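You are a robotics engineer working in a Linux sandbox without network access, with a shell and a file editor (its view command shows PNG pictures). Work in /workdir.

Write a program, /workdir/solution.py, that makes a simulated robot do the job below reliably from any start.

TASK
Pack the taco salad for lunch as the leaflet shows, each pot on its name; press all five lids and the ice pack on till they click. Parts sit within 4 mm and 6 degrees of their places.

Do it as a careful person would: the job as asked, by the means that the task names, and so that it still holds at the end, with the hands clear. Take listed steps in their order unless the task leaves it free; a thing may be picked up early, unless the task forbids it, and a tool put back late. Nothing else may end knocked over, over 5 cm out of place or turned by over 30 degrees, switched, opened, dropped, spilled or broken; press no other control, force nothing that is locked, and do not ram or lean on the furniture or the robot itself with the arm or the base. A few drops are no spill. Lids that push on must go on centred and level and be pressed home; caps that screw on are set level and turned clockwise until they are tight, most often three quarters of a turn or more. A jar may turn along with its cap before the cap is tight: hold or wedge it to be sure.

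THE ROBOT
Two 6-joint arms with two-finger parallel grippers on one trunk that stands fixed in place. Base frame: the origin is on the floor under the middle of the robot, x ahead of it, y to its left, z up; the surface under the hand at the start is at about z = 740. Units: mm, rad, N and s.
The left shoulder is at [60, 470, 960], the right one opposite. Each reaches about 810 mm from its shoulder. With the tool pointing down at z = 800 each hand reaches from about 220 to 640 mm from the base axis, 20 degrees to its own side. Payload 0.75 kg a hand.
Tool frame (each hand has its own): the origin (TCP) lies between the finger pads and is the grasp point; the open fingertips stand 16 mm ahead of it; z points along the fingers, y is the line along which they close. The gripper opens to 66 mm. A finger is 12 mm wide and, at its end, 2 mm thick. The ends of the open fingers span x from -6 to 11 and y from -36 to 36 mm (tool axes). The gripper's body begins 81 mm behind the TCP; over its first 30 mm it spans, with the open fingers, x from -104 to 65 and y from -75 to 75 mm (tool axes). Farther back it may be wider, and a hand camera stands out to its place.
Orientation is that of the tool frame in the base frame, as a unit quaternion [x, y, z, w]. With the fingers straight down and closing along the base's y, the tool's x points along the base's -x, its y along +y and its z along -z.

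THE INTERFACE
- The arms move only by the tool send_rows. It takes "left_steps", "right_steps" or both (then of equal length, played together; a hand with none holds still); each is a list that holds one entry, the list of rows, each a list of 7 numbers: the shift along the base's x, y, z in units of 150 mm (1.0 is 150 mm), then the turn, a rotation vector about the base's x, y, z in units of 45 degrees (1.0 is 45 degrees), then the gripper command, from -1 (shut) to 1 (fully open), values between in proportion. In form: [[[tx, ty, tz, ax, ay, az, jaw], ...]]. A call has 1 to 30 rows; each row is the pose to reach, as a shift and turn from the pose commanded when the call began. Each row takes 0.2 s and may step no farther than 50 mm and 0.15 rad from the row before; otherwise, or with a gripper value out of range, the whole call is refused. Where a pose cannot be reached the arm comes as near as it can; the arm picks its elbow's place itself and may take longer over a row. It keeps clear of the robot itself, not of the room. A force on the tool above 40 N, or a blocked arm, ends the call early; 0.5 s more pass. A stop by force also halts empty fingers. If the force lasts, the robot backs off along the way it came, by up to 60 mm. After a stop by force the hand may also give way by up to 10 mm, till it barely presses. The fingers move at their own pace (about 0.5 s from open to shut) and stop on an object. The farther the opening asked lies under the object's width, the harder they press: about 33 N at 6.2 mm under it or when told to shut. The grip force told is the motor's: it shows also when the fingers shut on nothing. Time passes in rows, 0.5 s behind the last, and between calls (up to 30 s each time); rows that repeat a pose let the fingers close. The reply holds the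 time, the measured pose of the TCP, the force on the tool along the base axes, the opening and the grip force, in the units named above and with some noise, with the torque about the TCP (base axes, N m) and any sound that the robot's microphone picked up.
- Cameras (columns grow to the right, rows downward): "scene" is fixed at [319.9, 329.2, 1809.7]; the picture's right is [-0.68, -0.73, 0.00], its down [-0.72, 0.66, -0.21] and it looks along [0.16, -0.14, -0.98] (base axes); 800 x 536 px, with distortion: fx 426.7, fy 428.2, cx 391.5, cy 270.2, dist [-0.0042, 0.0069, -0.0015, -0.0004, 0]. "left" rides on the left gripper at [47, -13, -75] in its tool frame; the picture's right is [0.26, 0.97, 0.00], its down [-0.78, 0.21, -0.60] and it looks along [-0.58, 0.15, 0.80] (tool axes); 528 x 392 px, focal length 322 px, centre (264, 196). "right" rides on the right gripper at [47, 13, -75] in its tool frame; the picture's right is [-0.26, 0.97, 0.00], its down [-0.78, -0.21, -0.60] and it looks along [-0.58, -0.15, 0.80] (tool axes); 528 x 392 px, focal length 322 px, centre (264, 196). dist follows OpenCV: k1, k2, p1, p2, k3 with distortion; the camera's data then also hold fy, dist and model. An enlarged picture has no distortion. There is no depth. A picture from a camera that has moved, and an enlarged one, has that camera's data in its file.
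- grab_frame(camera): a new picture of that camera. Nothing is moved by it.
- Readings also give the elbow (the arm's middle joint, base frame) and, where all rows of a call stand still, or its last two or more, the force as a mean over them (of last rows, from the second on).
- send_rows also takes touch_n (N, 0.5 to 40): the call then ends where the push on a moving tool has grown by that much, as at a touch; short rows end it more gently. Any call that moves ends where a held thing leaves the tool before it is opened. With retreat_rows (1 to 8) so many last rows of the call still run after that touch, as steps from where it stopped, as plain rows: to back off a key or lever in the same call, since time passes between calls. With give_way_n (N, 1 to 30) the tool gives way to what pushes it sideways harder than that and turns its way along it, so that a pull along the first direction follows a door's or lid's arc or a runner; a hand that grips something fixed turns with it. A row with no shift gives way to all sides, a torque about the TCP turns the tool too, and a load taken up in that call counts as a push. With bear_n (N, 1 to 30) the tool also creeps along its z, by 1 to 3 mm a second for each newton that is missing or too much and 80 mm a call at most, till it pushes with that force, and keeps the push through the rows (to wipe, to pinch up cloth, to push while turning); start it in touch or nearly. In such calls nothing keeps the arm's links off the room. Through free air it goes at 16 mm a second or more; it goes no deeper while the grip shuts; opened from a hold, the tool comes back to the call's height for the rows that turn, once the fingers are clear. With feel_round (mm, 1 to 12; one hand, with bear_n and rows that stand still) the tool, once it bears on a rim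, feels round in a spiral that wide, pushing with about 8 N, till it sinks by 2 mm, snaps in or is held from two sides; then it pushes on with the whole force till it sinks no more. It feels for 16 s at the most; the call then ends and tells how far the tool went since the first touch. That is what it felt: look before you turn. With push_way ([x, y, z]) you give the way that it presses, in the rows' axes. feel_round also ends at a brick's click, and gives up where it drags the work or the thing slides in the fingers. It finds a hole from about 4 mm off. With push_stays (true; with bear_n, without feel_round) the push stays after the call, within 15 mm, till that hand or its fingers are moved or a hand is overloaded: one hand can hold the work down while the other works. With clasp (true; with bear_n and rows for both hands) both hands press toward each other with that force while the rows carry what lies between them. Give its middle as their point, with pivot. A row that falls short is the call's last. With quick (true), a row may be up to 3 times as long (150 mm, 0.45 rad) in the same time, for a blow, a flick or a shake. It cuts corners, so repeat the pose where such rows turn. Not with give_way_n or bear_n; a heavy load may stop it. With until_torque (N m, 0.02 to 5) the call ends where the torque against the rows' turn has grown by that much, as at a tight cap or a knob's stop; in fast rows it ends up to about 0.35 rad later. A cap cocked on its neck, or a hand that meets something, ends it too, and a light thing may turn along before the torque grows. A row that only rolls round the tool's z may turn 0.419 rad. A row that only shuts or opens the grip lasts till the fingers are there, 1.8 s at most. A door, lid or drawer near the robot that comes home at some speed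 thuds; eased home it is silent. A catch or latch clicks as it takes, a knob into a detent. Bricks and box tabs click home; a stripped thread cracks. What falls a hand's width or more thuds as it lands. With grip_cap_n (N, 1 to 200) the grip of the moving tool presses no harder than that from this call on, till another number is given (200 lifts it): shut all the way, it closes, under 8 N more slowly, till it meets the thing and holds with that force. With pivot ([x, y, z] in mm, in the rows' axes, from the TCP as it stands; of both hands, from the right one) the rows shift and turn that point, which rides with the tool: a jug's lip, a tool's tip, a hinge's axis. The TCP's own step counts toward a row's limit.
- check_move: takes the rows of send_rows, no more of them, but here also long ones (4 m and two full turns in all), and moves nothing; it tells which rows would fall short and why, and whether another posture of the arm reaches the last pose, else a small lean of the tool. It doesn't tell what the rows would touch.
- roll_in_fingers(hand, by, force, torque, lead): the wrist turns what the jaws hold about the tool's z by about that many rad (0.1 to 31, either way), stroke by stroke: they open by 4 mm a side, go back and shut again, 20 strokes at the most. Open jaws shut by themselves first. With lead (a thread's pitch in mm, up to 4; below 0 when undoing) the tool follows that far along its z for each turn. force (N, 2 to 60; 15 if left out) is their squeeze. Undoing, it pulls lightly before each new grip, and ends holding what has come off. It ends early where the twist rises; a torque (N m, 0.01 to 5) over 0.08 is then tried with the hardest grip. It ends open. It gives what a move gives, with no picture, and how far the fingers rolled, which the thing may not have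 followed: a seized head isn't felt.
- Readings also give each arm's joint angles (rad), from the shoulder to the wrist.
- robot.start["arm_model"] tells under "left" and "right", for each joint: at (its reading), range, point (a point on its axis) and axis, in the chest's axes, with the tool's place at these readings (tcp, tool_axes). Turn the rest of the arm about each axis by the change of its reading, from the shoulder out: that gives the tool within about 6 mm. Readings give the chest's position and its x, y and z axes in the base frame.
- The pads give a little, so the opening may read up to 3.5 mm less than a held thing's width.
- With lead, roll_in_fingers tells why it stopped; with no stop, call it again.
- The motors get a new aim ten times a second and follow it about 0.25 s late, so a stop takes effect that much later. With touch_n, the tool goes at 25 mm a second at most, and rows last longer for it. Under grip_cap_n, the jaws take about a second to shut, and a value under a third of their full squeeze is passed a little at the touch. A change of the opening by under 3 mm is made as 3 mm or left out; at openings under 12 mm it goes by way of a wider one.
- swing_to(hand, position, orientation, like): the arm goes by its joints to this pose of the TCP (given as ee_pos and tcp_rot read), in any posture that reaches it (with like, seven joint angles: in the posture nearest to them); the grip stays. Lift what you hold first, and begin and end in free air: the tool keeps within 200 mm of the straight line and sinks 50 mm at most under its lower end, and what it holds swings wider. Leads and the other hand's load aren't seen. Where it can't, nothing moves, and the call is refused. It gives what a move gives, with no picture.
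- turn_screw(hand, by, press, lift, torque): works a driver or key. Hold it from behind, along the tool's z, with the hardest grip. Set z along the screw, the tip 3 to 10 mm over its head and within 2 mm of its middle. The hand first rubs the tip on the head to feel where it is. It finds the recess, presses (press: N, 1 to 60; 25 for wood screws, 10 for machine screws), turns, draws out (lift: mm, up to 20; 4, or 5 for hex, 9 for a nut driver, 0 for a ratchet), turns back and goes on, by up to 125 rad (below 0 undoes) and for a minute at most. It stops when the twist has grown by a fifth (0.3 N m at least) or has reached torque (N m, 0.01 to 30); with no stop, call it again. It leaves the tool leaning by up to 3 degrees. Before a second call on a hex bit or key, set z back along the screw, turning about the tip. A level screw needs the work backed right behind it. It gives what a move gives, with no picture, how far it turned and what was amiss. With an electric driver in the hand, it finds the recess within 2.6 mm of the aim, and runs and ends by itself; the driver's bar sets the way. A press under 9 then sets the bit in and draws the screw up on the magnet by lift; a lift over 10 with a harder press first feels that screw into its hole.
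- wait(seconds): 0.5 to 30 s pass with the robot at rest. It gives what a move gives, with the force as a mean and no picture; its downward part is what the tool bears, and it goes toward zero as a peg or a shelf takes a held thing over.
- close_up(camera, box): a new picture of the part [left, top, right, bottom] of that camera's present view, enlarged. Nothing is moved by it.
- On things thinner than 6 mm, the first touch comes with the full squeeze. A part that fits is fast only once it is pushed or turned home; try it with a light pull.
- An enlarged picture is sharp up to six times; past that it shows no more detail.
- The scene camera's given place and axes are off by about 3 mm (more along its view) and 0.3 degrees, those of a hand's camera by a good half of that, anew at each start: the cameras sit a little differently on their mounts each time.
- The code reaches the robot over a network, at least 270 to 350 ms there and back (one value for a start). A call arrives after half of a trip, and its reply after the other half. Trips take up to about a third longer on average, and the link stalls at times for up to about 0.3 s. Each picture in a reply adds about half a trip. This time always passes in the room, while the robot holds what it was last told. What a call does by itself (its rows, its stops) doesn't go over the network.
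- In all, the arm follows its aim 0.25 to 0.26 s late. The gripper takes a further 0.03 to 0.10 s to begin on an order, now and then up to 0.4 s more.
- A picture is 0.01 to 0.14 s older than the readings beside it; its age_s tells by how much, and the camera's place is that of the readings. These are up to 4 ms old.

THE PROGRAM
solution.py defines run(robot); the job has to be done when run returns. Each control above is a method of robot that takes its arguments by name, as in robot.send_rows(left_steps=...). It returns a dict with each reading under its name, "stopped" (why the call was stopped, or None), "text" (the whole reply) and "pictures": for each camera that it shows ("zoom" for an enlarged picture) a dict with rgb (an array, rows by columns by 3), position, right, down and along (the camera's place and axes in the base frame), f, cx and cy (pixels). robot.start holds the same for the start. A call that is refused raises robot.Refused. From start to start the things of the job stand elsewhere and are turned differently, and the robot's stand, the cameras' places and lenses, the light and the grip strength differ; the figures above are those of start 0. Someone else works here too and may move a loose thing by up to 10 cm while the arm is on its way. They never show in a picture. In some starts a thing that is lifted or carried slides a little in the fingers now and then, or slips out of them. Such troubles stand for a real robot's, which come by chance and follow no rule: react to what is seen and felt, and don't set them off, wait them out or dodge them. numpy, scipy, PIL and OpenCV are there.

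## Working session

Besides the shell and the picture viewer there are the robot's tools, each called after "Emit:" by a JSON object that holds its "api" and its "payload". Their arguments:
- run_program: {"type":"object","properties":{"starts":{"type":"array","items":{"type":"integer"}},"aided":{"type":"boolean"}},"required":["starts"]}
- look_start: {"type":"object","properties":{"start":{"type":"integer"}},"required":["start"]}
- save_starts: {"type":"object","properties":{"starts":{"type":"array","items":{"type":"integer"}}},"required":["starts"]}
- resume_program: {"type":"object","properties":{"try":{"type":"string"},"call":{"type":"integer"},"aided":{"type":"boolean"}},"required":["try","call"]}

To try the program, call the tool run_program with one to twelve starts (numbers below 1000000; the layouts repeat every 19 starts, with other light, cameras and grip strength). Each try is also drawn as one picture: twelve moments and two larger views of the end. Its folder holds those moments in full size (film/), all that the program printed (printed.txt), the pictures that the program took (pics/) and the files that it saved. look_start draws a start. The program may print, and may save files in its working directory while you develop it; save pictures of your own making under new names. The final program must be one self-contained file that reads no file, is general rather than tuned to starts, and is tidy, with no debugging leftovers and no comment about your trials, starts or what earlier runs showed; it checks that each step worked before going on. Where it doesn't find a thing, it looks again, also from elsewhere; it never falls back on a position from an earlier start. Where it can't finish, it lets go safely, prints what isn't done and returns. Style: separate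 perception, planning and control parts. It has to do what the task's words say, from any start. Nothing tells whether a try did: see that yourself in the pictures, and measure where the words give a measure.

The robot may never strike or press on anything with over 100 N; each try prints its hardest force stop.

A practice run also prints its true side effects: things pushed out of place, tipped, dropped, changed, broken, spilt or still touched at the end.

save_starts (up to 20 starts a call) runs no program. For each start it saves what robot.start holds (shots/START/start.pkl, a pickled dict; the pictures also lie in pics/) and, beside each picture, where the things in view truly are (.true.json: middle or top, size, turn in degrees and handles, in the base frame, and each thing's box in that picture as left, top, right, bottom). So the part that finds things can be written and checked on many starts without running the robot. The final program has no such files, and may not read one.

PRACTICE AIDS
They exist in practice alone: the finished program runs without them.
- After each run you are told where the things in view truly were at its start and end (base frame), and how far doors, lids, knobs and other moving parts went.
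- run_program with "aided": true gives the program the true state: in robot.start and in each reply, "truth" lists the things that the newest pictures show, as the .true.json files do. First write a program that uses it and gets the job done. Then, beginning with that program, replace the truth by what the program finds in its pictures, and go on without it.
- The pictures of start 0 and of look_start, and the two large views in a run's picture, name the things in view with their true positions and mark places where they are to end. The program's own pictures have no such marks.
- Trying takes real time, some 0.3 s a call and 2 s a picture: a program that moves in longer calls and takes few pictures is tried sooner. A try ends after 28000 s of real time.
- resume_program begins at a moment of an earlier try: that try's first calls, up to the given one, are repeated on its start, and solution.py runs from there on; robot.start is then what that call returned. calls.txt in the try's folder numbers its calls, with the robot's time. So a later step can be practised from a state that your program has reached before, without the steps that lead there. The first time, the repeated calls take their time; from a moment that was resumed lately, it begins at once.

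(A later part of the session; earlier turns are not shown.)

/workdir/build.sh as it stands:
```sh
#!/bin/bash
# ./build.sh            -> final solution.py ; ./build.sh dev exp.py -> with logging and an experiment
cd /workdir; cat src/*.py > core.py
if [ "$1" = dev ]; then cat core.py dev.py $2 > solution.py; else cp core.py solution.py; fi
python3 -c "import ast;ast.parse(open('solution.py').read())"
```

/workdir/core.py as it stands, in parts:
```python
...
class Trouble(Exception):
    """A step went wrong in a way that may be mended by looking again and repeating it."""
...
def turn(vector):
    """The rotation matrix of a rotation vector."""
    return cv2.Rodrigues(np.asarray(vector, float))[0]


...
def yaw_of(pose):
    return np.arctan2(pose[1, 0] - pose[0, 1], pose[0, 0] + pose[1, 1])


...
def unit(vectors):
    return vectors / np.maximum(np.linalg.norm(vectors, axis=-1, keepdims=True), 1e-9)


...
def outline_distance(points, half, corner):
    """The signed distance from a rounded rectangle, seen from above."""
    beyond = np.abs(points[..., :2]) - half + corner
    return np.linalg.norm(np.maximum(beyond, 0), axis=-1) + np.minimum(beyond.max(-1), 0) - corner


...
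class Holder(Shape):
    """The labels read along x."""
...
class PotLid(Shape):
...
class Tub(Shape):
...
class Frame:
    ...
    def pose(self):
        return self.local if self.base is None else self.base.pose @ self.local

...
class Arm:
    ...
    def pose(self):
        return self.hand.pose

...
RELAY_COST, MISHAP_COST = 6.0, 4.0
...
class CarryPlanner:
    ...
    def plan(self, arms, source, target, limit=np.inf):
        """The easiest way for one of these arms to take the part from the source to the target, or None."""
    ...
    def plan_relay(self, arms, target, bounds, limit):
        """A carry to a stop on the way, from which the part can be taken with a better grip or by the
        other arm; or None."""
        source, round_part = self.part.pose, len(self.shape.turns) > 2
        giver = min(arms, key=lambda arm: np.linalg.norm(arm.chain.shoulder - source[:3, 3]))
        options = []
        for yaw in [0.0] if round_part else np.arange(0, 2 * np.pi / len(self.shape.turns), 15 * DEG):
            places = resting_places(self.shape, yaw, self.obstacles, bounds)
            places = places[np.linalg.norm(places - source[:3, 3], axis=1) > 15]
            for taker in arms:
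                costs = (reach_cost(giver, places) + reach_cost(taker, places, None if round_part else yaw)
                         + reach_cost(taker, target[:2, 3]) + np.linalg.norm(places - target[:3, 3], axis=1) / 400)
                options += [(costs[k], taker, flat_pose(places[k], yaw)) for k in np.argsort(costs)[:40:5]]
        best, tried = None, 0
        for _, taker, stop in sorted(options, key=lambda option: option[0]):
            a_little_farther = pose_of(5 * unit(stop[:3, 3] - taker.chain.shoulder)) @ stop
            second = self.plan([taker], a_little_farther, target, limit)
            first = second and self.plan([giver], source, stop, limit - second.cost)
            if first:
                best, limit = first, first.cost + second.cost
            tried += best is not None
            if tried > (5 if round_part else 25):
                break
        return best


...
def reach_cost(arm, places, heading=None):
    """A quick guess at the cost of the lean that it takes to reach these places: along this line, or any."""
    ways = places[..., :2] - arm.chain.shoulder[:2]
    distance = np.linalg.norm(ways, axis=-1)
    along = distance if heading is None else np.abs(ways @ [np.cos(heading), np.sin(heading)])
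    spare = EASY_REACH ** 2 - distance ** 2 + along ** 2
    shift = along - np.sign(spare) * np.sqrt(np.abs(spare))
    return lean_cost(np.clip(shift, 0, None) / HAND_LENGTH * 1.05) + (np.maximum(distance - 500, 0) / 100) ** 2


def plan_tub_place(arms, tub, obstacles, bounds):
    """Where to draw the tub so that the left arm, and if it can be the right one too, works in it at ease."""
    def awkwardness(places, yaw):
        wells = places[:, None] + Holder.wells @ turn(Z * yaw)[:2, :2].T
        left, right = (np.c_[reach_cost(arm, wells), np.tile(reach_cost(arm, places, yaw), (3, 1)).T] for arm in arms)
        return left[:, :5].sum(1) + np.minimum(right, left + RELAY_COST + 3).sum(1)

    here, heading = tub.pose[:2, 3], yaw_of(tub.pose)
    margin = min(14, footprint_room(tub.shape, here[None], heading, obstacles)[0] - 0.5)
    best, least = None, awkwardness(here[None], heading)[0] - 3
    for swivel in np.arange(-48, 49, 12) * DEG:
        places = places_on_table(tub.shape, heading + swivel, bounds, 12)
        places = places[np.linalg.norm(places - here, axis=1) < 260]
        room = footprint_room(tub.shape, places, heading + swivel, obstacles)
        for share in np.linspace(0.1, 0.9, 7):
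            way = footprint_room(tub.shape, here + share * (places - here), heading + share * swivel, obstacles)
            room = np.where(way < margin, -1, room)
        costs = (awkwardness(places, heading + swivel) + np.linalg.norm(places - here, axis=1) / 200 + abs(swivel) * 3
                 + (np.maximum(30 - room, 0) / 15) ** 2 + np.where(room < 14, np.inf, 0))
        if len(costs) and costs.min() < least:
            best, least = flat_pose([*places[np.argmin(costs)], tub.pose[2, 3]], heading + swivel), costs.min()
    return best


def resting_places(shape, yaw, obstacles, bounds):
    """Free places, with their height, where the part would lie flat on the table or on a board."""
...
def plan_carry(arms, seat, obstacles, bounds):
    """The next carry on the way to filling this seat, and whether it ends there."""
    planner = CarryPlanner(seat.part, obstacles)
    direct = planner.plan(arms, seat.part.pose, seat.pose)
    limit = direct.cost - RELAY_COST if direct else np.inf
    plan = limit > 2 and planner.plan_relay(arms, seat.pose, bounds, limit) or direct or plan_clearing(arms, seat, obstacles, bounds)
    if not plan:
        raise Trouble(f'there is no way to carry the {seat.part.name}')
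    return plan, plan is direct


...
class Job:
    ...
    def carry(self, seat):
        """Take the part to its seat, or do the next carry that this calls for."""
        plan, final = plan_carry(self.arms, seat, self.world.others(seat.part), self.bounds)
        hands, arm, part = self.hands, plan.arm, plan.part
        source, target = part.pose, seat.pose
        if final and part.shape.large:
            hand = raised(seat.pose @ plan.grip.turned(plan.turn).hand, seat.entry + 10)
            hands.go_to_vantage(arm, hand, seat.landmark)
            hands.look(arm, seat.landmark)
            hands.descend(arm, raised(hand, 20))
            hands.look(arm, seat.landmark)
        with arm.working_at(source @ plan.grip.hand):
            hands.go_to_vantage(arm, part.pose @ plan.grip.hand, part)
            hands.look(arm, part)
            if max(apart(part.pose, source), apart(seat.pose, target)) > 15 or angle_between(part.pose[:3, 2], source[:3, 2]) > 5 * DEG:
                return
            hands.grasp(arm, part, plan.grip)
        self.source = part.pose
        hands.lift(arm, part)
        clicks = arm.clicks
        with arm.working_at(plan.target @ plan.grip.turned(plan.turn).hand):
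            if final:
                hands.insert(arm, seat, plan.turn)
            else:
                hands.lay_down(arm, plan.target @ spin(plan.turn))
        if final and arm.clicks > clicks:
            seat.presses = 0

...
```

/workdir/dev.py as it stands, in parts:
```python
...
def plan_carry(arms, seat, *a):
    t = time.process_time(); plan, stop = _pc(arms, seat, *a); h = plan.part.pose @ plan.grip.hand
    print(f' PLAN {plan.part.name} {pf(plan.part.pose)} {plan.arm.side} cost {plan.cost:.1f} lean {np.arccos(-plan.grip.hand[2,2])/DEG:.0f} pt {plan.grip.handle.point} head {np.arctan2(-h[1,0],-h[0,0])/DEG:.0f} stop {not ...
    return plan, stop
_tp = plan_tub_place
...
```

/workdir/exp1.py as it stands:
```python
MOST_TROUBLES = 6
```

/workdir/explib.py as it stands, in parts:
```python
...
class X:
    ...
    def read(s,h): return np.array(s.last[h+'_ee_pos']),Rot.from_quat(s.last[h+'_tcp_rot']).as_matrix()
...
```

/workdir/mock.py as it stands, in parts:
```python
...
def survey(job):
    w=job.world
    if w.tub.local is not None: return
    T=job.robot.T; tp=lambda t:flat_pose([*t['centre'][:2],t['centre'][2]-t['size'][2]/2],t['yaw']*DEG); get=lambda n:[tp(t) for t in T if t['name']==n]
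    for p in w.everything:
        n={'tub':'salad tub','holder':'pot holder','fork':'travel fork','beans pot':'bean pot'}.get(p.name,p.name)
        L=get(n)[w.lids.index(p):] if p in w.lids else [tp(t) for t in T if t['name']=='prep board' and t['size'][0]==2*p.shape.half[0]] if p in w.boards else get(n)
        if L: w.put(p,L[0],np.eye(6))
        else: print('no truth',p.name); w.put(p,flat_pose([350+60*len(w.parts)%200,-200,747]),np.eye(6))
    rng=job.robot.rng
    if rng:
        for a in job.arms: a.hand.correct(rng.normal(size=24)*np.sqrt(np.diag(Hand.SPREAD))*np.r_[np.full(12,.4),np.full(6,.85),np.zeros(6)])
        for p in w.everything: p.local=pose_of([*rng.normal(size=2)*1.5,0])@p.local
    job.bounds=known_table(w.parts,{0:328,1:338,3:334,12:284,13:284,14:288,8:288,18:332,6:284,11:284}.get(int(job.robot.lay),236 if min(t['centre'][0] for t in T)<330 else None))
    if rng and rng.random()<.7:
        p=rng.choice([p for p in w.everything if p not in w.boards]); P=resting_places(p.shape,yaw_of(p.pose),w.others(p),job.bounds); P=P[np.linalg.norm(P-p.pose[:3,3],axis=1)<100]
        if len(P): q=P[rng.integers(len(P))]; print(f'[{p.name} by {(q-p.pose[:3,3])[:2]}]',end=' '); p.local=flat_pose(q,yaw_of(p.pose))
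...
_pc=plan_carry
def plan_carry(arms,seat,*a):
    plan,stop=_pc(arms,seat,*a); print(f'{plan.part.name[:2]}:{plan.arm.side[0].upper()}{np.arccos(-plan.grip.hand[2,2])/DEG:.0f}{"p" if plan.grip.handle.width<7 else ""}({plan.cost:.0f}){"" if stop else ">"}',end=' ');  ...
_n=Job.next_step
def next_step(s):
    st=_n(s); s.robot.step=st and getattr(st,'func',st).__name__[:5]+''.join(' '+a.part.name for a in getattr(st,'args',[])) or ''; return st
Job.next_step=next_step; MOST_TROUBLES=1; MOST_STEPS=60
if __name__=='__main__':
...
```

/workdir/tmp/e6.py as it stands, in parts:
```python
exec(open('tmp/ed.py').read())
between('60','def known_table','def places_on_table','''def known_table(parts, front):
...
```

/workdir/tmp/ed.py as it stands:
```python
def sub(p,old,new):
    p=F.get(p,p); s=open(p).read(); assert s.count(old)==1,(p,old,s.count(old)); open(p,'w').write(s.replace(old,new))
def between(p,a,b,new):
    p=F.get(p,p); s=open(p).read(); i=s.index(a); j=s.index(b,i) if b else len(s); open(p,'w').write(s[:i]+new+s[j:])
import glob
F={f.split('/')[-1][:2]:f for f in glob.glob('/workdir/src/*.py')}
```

```bash
cd /workdir && cat > tmp/e1.py <<'EOF'
exec(open('tmp/ed.py').read())
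sub('60','''        giver = min(arms, key=lambda arm: np.linalg.norm(arm.chain.shoulder - source[:3, 3]))
        options = []
''','''        giver = min(arms, key=lambda arm: np.linalg.norm(arm.chain.shoulder - source[:3, 3]))
        tub, options = next(other.pose for other in self.obstacles if isinstance(other.shape, Tub)), []
''')
sub('60','''                costs = (reach_cost(giver, places) + reach_cost(taker, places, None if round_part else yaw)
                         + reach_cost(taker, target[:2, 3]) + np.linalg.norm(places - target[:3, 3], axis=1) / 400)
''','''                costs = (reach_cost(giver, places) + reach_cost(taker, places, None if round_part else yaw)
                         + sum(cramping(arm, places, tub[:2, 3], yaw_of(tub)) for arm in (giver, taker))
                         + reach_cost(taker, target[:2, 3]) + np.linalg.norm(places - target[:3, 3], axis=1) / 400)
''')
sub('60','HAND_LENGTH * 1.05','HAND_LENGTH * 1.15')
between('60','def plan_tub_place','    here, heading','''def cramping(arm, places, tub_place, tub_yaw):
    """A quick guess at the cost of the tub's being in the way of a hand that leans to these places."""
    body = places[..., :2] + 35 * unit(arm.chain.shoulder[:2] - places[..., :2])
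    gap = outline_distance((body - tub_place) @ turn(Z * tub_yaw)[:2, :2], Tub.half, Tub.corner)
    return (np.maximum(90 - gap, 0) / 10) ** 2


def plan_tub_place(arms, tub, obstacles, bounds):
    """Where to draw the tub so that the left arm works in it at ease, and the right one can either work
    in it too or hand things over beside it."""
    stops = resting_places(PotLid(), 0, [other for other in obstacles if not isinstance(other.shape, (Pot, Holder))], bounds)
    stops = stops[sum(reach_cost(arm, stops) for arm in arms) < 10][::3]

    def awkwardness(places, yaw):
        wells = places[:, None] + Holder.wells @ turn(Z * yaw)[:2, :2].T
        left, right = (np.c_[reach_cost(arm, wells), np.tile(reach_cost(arm, places, yaw), (3, 1)).T] for arm in arms)
        handing = sum(reach_cost(arm, stops) + cramping(arm, stops, places[:, None], yaw) for arm in arms).min(1, initial=100)
        return left[:, :5].sum(1) + np.minimum(right, left + RELAY_COST + 1 + handing[:, None]).sum(1)

''')
EOF
python3 tmp/e1.py; ./r -c pass; (python3 mock.py 3 3:1 3:2 3:3 3:4 3:5 > tmp/m1.txt 2>&1 &  python3 mock.py 18:2 12 12:1 12:2 12:3 12:4 12:5 > tmp/m2.txt 2>&1; wait); cat tmp/m1.txt tmp/m2.txt
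```

```text
3 ho:L6p(1) mi:L18(1) be:L12(1) to:L6(2) ch:L6(2) po:R0(0)> po:L6(1) po:R0(0)> po:L6(1) po:R0(0)> po:L18(1) po:R0(0)> po:L12(1) fo:R6(0)> fo:L0(1) tu:R30(6)> tu:L30(6) ic:R0(0)> ic:L24(3) The lunch is packed.
   tub [515.5 126. ] -160 calls 505 rows 4197 {} 29
3:1 ho:L12p(1) mi:L24(2) be:L18(1) to:L6(2) ch:L6(2) po:R6(0)> po:L6(1) po:R0(0)> po:L6(1) po:R0(0)> po:L24(2) po:R0(0)> po:L12(1) fo:R6(0)> fo:L12(2) tu:R30(6)> tu:L36(10) ic:R0(0)> ic:L30(4) The lunch is packed.
   tub [515.5 125.1] -160 calls 503 rows 4216 {} 29
3:2 [holder by [43.8 -6.8]] ho:L18p(2) mi:L18(1) be:L12(1) to:L6(2) ch:L6(2) po:R6(0)> po:L6(1) po:R0(0)> po:L6(1) po:R0(0)> po:L18(1) po:R0(0)> po:L12(1) fo:R6(0)> fo:L0(1) tu:R30(6)> tu:L30(6) ic:R0(1)> ic:L24(3) The lunch is packed.
   tub [515.5 127.1] -160 calls 506 rows 4201 {} 29
3:3 ho:L6(1) mi:L6(2) be:L6(2) to:L12(1) ch:L18(1) po:L30(5) po:R0(0)> po:L6(1) po:R0(0)> po:L18(1) po:R0(0)> po:L12(1) fo:L30(5) tu:R36(10)> tu:L30(6) ic:R0(0)> ic:L24(2) The lunch is packed.
   tub [515.5 125.8] -160 calls 463 rows 3885 {} 25
3:4 [pot lid by [-18.6   4.1]] ho:L6p(1) mi:L18(1) be:L12(1) to:L6(2) ch:L6(2) po:R6(0)> po:L6(1) po:R0(0)> po:L6(1) po:R0(0)> po:L18(1) po:R0(0)> po:L12(1) fo:R6(1)> fo:L0(1) tu:R36(10)> tu:L36(10) ic:R0(0)> ic:L30(4) The lunch is packed.
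   tub [515.5 124.2] -160 calls 505 rows 4221 {} 29
3:5 [tub lid by [-38.3  36.5]] ho:L6p(1) mi:L18(1) be:L12(1) to:L6(2) ch:L6(2) po:R0(0)> po:L6(1) po:R0(0)> po:L6(1) po:R0(0)> po:L18(1) po:R0(0)> po:L12(1) fo:R0(0)> fo:L0(1) tu:R24(4)> tu:L30(6) ic:R0(1)> ic:L30(4) The lunch is packed.
   tub [515.5 125.1] -160 calls 506 rows 4182 {} 27
18:2 [fork by [-23.8  80.4]] ho:L6p(1) mi:L12(1) be:L18(1) to:L6(2) ch:L12(2) po:L30(6) po:R6(0)> po:L12(2) po:R0(0)> po:L18(1) po:R0(0)> po:L12(1) Trouble: there is no way to carry the fork
Trouble: there is no way to carry the fork
Not packed: tub lid, ice pack, fork
   tub [533.8 155.8] -89 calls 334 rows 2751 {} 50
12 ho:L6(0) mi:L12(2) be:L24(3) to:L6(2) ch:L24(4) po:R0(0)> po:L12(1) po:R24(3) po:R0(0)> po:L24(2) po:R18(2) fo:R0(1)> fo:L6(1) tu:R24p(6) ic:R0(0)> ic:L6(1) The lunch is packed.
   tub [485.7  60.1] -62 calls 456 rows 3764 {} 25
12:1 [beans pot by [-11.8  34.4]] ho:L6(0) mi:L12(2) be:L24(3) to:L6(2) ch:L24(4) po:R0(0)> po:L12(1) po:R24(3) po:R0(0)> po:L24(3) po:R18(2) fo:R0(1)> fo:L6(1) tu:R24p(6) ic:R0(0)> ic:L12(1) The lunch is packed.
   tub [485.7  60.2] -62 calls 453 rows 3733 {} 26
12:2 [mince pot by [ 37.6 -30.6]] ho:L0(0) mi:L12(2) be:L24(2) to:L6(2) ch:L24(2) po:R0(0)> po:L12(1) po:R24(3) po:R0(0)> po:L24(2) po:R18(2) fo:R0(1)> fo:L0(0) tu:R24p(6) ic:R0(0)> ic:L6(1) The lunch is packed.
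   tub [485.7  63.2] -62 calls 458 rows 3801 {} 24
12:3 [pot lid by [-20.  -20.2]] ho:L0(0) mi:L12(2) be:L18(2) to:L6(2) ch:L18(2) po:R0(0)> po:L12(1) po:R24(3) po:R0(0)> po:L24(2) po:R18(2) fo:L6(6) tu:R24p(6) ic:R0(0)> ic:L6(1) The lunch is packed.
   tub [485.7  58.7] -62 calls 438 rows 3598 {} 20
12:4 [mince pot by [ 15.  -45.2]] ho:L6(1) mi:L12(2) be:L24(3) to:L6(2) ch:L24(4) po:R0(0)> po:L12(1) po:R30(6) po:R0(0)> po:L24(2) po:R24(3) fo:R0(1)> fo:L6(1) tu:R30p(8) ic:R0(1)> ic:L12(1) The lunch is packed.
   tub [485.7  60.6] -62 calls 459 rows 3837 {} 24
12:5 ho:L6(0) mi:L6(2) be:L6(2) to:L12(1) ch:L24(2) po:R0(0)> po:L6(2) po:R0(0)> po:L12(1) po:R24(5) po:R0(0)> po:L24(2) fo:R6(0)> fo:L0(1) tu:R30p(10) ic:R0(0)> ic:L6(1) The lunch is packed.
   tub [494.8  66.5] -2 calls 477 rows 3984 {} 26
```

```bash
cd /workdir && cat > tmp/e1.py <<'EOF'
exec(open('tmp/ed.py').read())
sub('60','''    """Where to draw the tub so that the left arm works in it at ease, and the right one can either work
    in it too or hand things over beside it."""
''','''    """Where to draw the tub so that the left arm works in it at ease, the right one can either work in it
    too or hand things over beside it, and the long parts can be got at."""
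    long_parts = np.reshape([other.pose[:2, 3] for other in obstacles if isinstance(other.shape, (Fork, IcePack))], (-1, 2))
''')
sub('60','''        return left[:, :5].sum(1) + np.minimum(right, left + RELAY_COST + 1 + handing[:, None]).sum(1)
''','''        taking = np.minimum(*(cramping(arm, long_parts, places[:, None], yaw) + reach_cost(arm, long_parts) for arm in arms))
        return left[:, :5].sum(1) + np.minimum(right, left + RELAY_COST + 1 + handing[:, None]).sum(1) + taking.sum(1)
''')
sub('60','''    """The next carry on the way to filling this seat, and whether it ends there."""''','''    """The next carry on the way to filling this seat, or None; and whether it ends there."""''')
sub('60','''    if not plan:
        raise Trouble(f'there is no way to carry the {seat.part.name}')
    return plan, plan is direct''','''    return plan, plan is direct''')
sub('70','''        hands, arm, part = self.hands, plan.arm, plan.part
''','''        if plan is None:
            self.tub_place = None
            raise Trouble(f'there is no way to carry the {seat.part.name}')
        hands, arm, part = self.hands, plan.arm, plan.part
''')
sub('dev.py',"plan, stop = _pc(arms, seat, *a); h =","plan, stop = _pc(arms, seat, *a)\n    if not plan: return plan, stop\n    h =")
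sub('mock.py',"plan,stop=_pc(arms,seat,*a); print(","plan,stop=_pc(arms,seat,*a); plan and print(")
sub('mock.py',"""    if rng and rng.random()<.7:
        p=rng.choice([p for p in w.everything if p not in w.boards]); P=""","""    job.victim=rng and rng.random()<.85 and rng.choice([p for p in w.everything if p not in w.boards])
def disturb(job,p):
        w,rng=job.world,job.robot.rng; job.victim=None; P=""")
sub('mock.py',"""    st=_n(s); s.robot.step""","""    st=_n(s); v=getattr(s,'victim',None)
    if v and st and (st==s.draw_tub_near and v is s.world.tub or getattr(st,'args',0) and st.args[0].part is v): disturb(s,v); st=_n(s)
    s.robot.step""")
sub('mock.py',"MOST_TROUBLES=1;","MOST_TROUBLES=2;")
EOF
python3 tmp/e1.py; ./r -c pass; cat > mk.sh <<'EOF'
#!/bin/bash
# ./mk.sh SEED... : mock on all layouts with these seeds, two at a time
cd /workdir; ./r -c pass; L=""; for s in "$@"; do for l in $(seq 0 18); do L="$L $l:$s"; done; done
echo $L | tr ' ' '\n' | OMP_NUM_THREADS=1 OPENBLAS_NUM_THREADS=1 xargs -P2 -I{} sh -c 'python3 mock.py {} > tmp/mock_{}.txt 2>&1'
for x in $L; do cat tmp/mock_$x.txt | tr '\n' ' ' | sed 's/The lunch is packed./OK/; s/  */ /g'; echo; done
EOF
chmod +x mk.sh; ./mk.sh 1
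```

```text
0:1 ho:L12p(2) mi:L24(2) be:L12(1) to:L24(2) ch:L6(2) po:L24(3) po:L24(3) po:R6(0)> po:L24(2) [pot lid by [ 90.8 -25.4]] po:R6(0)> po:L12(1) fo:L6(0) tu:R36p(15)> tu:L24(3) ic:R18(1)> ic:L6(1) OK tub [547.3 189. ] 3 calls 447 rows 3673 {'carry tub lid/tub lid': -0.9} 35 
1:1 ho:L12p(1) mi:L18(1) be:L12(1) to:L6(2) ch:L6(2) po:L36(8) po:R6(0)> po:L6(2) [pot lid by [-19.8 20.7]] po:R6(0)> po:L18(1) po:R6(0)> po:L12(1) fo:L24(3) tu:R30p(10)> tu:L24(2) ic:R0(0)> ic:L12(1) OK tub [532.3 159.4] 12 calls 466 rows 3849 {} 43 
2:1 ho:L0(0) mi:L12(2) be:L12(1) to:L6(2) [cheese pot by [78.2 34.7]] ch:L12(1) po:R24(3) po:R12(1) po:R18(1) po:R6(1) fo:R12(2)> fo:R12(1) tu:R12(1) ic:R12(2) OK tub [364.6 46.7] -74 calls 382 rows 3105 {} 38 
3:1 ho:L12p(1) mi:L24(2) [beans pot by [18.3 27.3]] be:L18(1) to:L6(2) ch:L6(2) po:R6(0)> po:L6(1) po:R0(0)> po:L6(1) po:R0(0)> po:L24(2) po:R0(0)> po:L12(1) fo:R6(0)> fo:L12(2) tu:R30(6)> tu:L36(10) ic:R0(0)> ic:L30(4) OK tub [515.5 125.1] -160 calls 504 rows 4218 {} 53 
4:1 ho:L0(0) mi:L12(1) be:L12(1) to:L6(2) ch:L12(2) [pot lid by [63.1 40.1]] po:R18(2) po:R12(1) po:R12(1) po:R6(2) fo:R0(1) tu:R0(0) ic:R0(1) OK tub [331.5 52.7] -88 calls 368 rows 2952 {} 33 
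5:1 ho:L6p(1) mi:L12(1) be:L18(1) to:L6(2) ch:L12(2) po:R24(3) po:R24(3) po:R6(2) po:R12(1) fo:R12(1) tu:R18(1) [ice pack by [70.2 41.2]] ic:R12(1) OK tub [378.7 39.7] -93 calls 364 rows 2866 {} 26 
6:1 ho:L0(0) mi:L12(1) be:L12(1) to:L6(2) ch:L12(2) po:R24(6) po:R30(4) po:R6(2) po:R12(2) fo:R18(1) [tub lid by [-21.9 7.8]] tu:R18(1) ic:R18(2) OK tub [376.8 60.7] 89 calls 367 rows 2961 {} 24 
7:1 ho:L0(0) mi:L12(1) be:L12(1) to:L6(2) ch:L12(1) po:R12(1) po:R12(1) po:R6(2) po:R12(1) fo:R0(0) tu:R0(0) ic:R0(1) OK tub [328.1 -8.1] -90 calls 367 rows 2859 {} 27 
8:1 ho:L0(0) mi:L6(2) be:L12(2) to:L12(1) ch:L18(1) po:R36(8) po:R18(3) po:R24(3) po:R6(1) fo:R24(4) [tub lid by [ -8.1 -65. ]] tu:R24(4) ic:R30(6) OK tub [406.7 57.1] -175 calls 372 rows 3103 {} 27 
9:1 ho:L0(0) mi:L18(1) be:L12(1) [tomato pot by [89.2 -0.7]] to:L12(2) ch:L6(2) po:L6(2) po:L12(2) po:L30(4) po:R24(4) fo:L0(2) tu:R30p(11) ic:R0(0)> ic:L6(1) OK tub [347.8 179.2] -176 calls 393 rows 3245 {} 30 
10:1 [holder by [-17.8 -84. ]] ho:L0(0) mi:L6(2) be:L12(2) to:L12(1) ch:L18(1) po:R24(2) po:R24(2) po:R6(1) po:R12(1) fo:R18(2) tu:R18(2) ic:R24(3) OK tub [353.4 39.3] -4 calls 363 rows 2960 {} 25 
11:1 ho:L0(0) mi:L6(2) be:L6(2) to:L12(1) ch:L18(1) po:R18(1) [pot lid by [ 82. -20.9]] po:R24(2) po:R6(1) po:R12(1) fo:R0(2) tu:R24(2) ic:R12(2) OK tub [397.5 0.2] -1 calls 363 rows 2875 {} 25 
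12:1 ho:L6(0) mi:L12(2) [beans pot by [-11.8 34.4]] be:L24(3) to:L6(2) ch:L24(4) po:R0(0)> po:L12(1) po:R24(3) po:R0(0)> po:L24(3) po:R18(2) fo:R0(1)> fo:L6(1) tu:R24p(6) ic:R0(0)> ic:L12(1) OK tub [485.7 60.2] -62 calls 453 rows 3733 {} 36 
13:1 ho:L0(0) mi:L6(2) be:L6(2) to:L12(1) ch:L18(1) po:R30(4) po:R12(2) po:R18(2) po:R6(1) fo:R18(2) tu:R18(4) ic:R24(3) OK tub [403.9 27.6] -174 calls 366 rows 3019 {} 20 
14:1 ho:L0(0) mi:L6(2) be:L6(2) to:L12(1) ch:L18(1) po:R18(1) po:R24(2) po:R6(1) po:R12(1) fo:R0(2) tu:R12p(4) [ice pack by [54.6 36.6]] ic:R12(2) OK tub [392.5 4.8] 0 calls 358 rows 2842 {} 22 
15:1 ho:L6(0) mi:L18(1) be:L24(2) to:L6(2) ch:L6(2) [pot lid by [39.6 77. ]] po:R12(2) po:R12(1) po:R6(2) po:R12(1) fo:R0(1) tu:R0(0) ic:R0(1) OK tub [345.7 -37.3] -101 calls 363 rows 2872 {} 22 
16:1 ho:L0(0) mi:L12(2) be:L12(1) to:L6(2) ch:L12(1) po:R18(1) po:R6(1) po:R12(1) po:R6(2) fo:R0(0) tu:R0(0) ic:R0(1) OK tub [329.8 35.5] -89 calls 361 rows 2836 {} 26 
17:1 ho:L6p(1) [mince pot by [-33.2 -77. ]] mi:L18(1) be:L12(1) to:L12(2) ch:L6(2) po:R18(1) po:R12(1) po:R6(1) po:R12(1) fo:R6(0) tu:R12(1) ic:R6(1) OK tub [348.1 11.6] 180 calls 357 rows 2833 {} 27 
18:1 [tub by [ 33.8 -12.5]] ho:L12p(1) mi:L12(1) be:L18(1) to:L6(2) ch:L12(2) po:R18(1)> po:L12(1) po:R6(0)> po:L6(2) po:R6(0)> po:L18(1) po:R6(0)> po:L6(1) fo:L6(4) ic:R6(1)> tu:R30p(8)> tu:L24(2) ic:R18(1)> ic:L0(1) OK tub [528.6 161.5] -77 calls 507 rows 4221 {} 44 
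```

```bash
cd /workdir && ./build.sh dev exp1.py && (nohup ./mk.sh 2 3 4 5 > tmp/mk_a.txt 2>&1 &)
```

```text
(no output)
```

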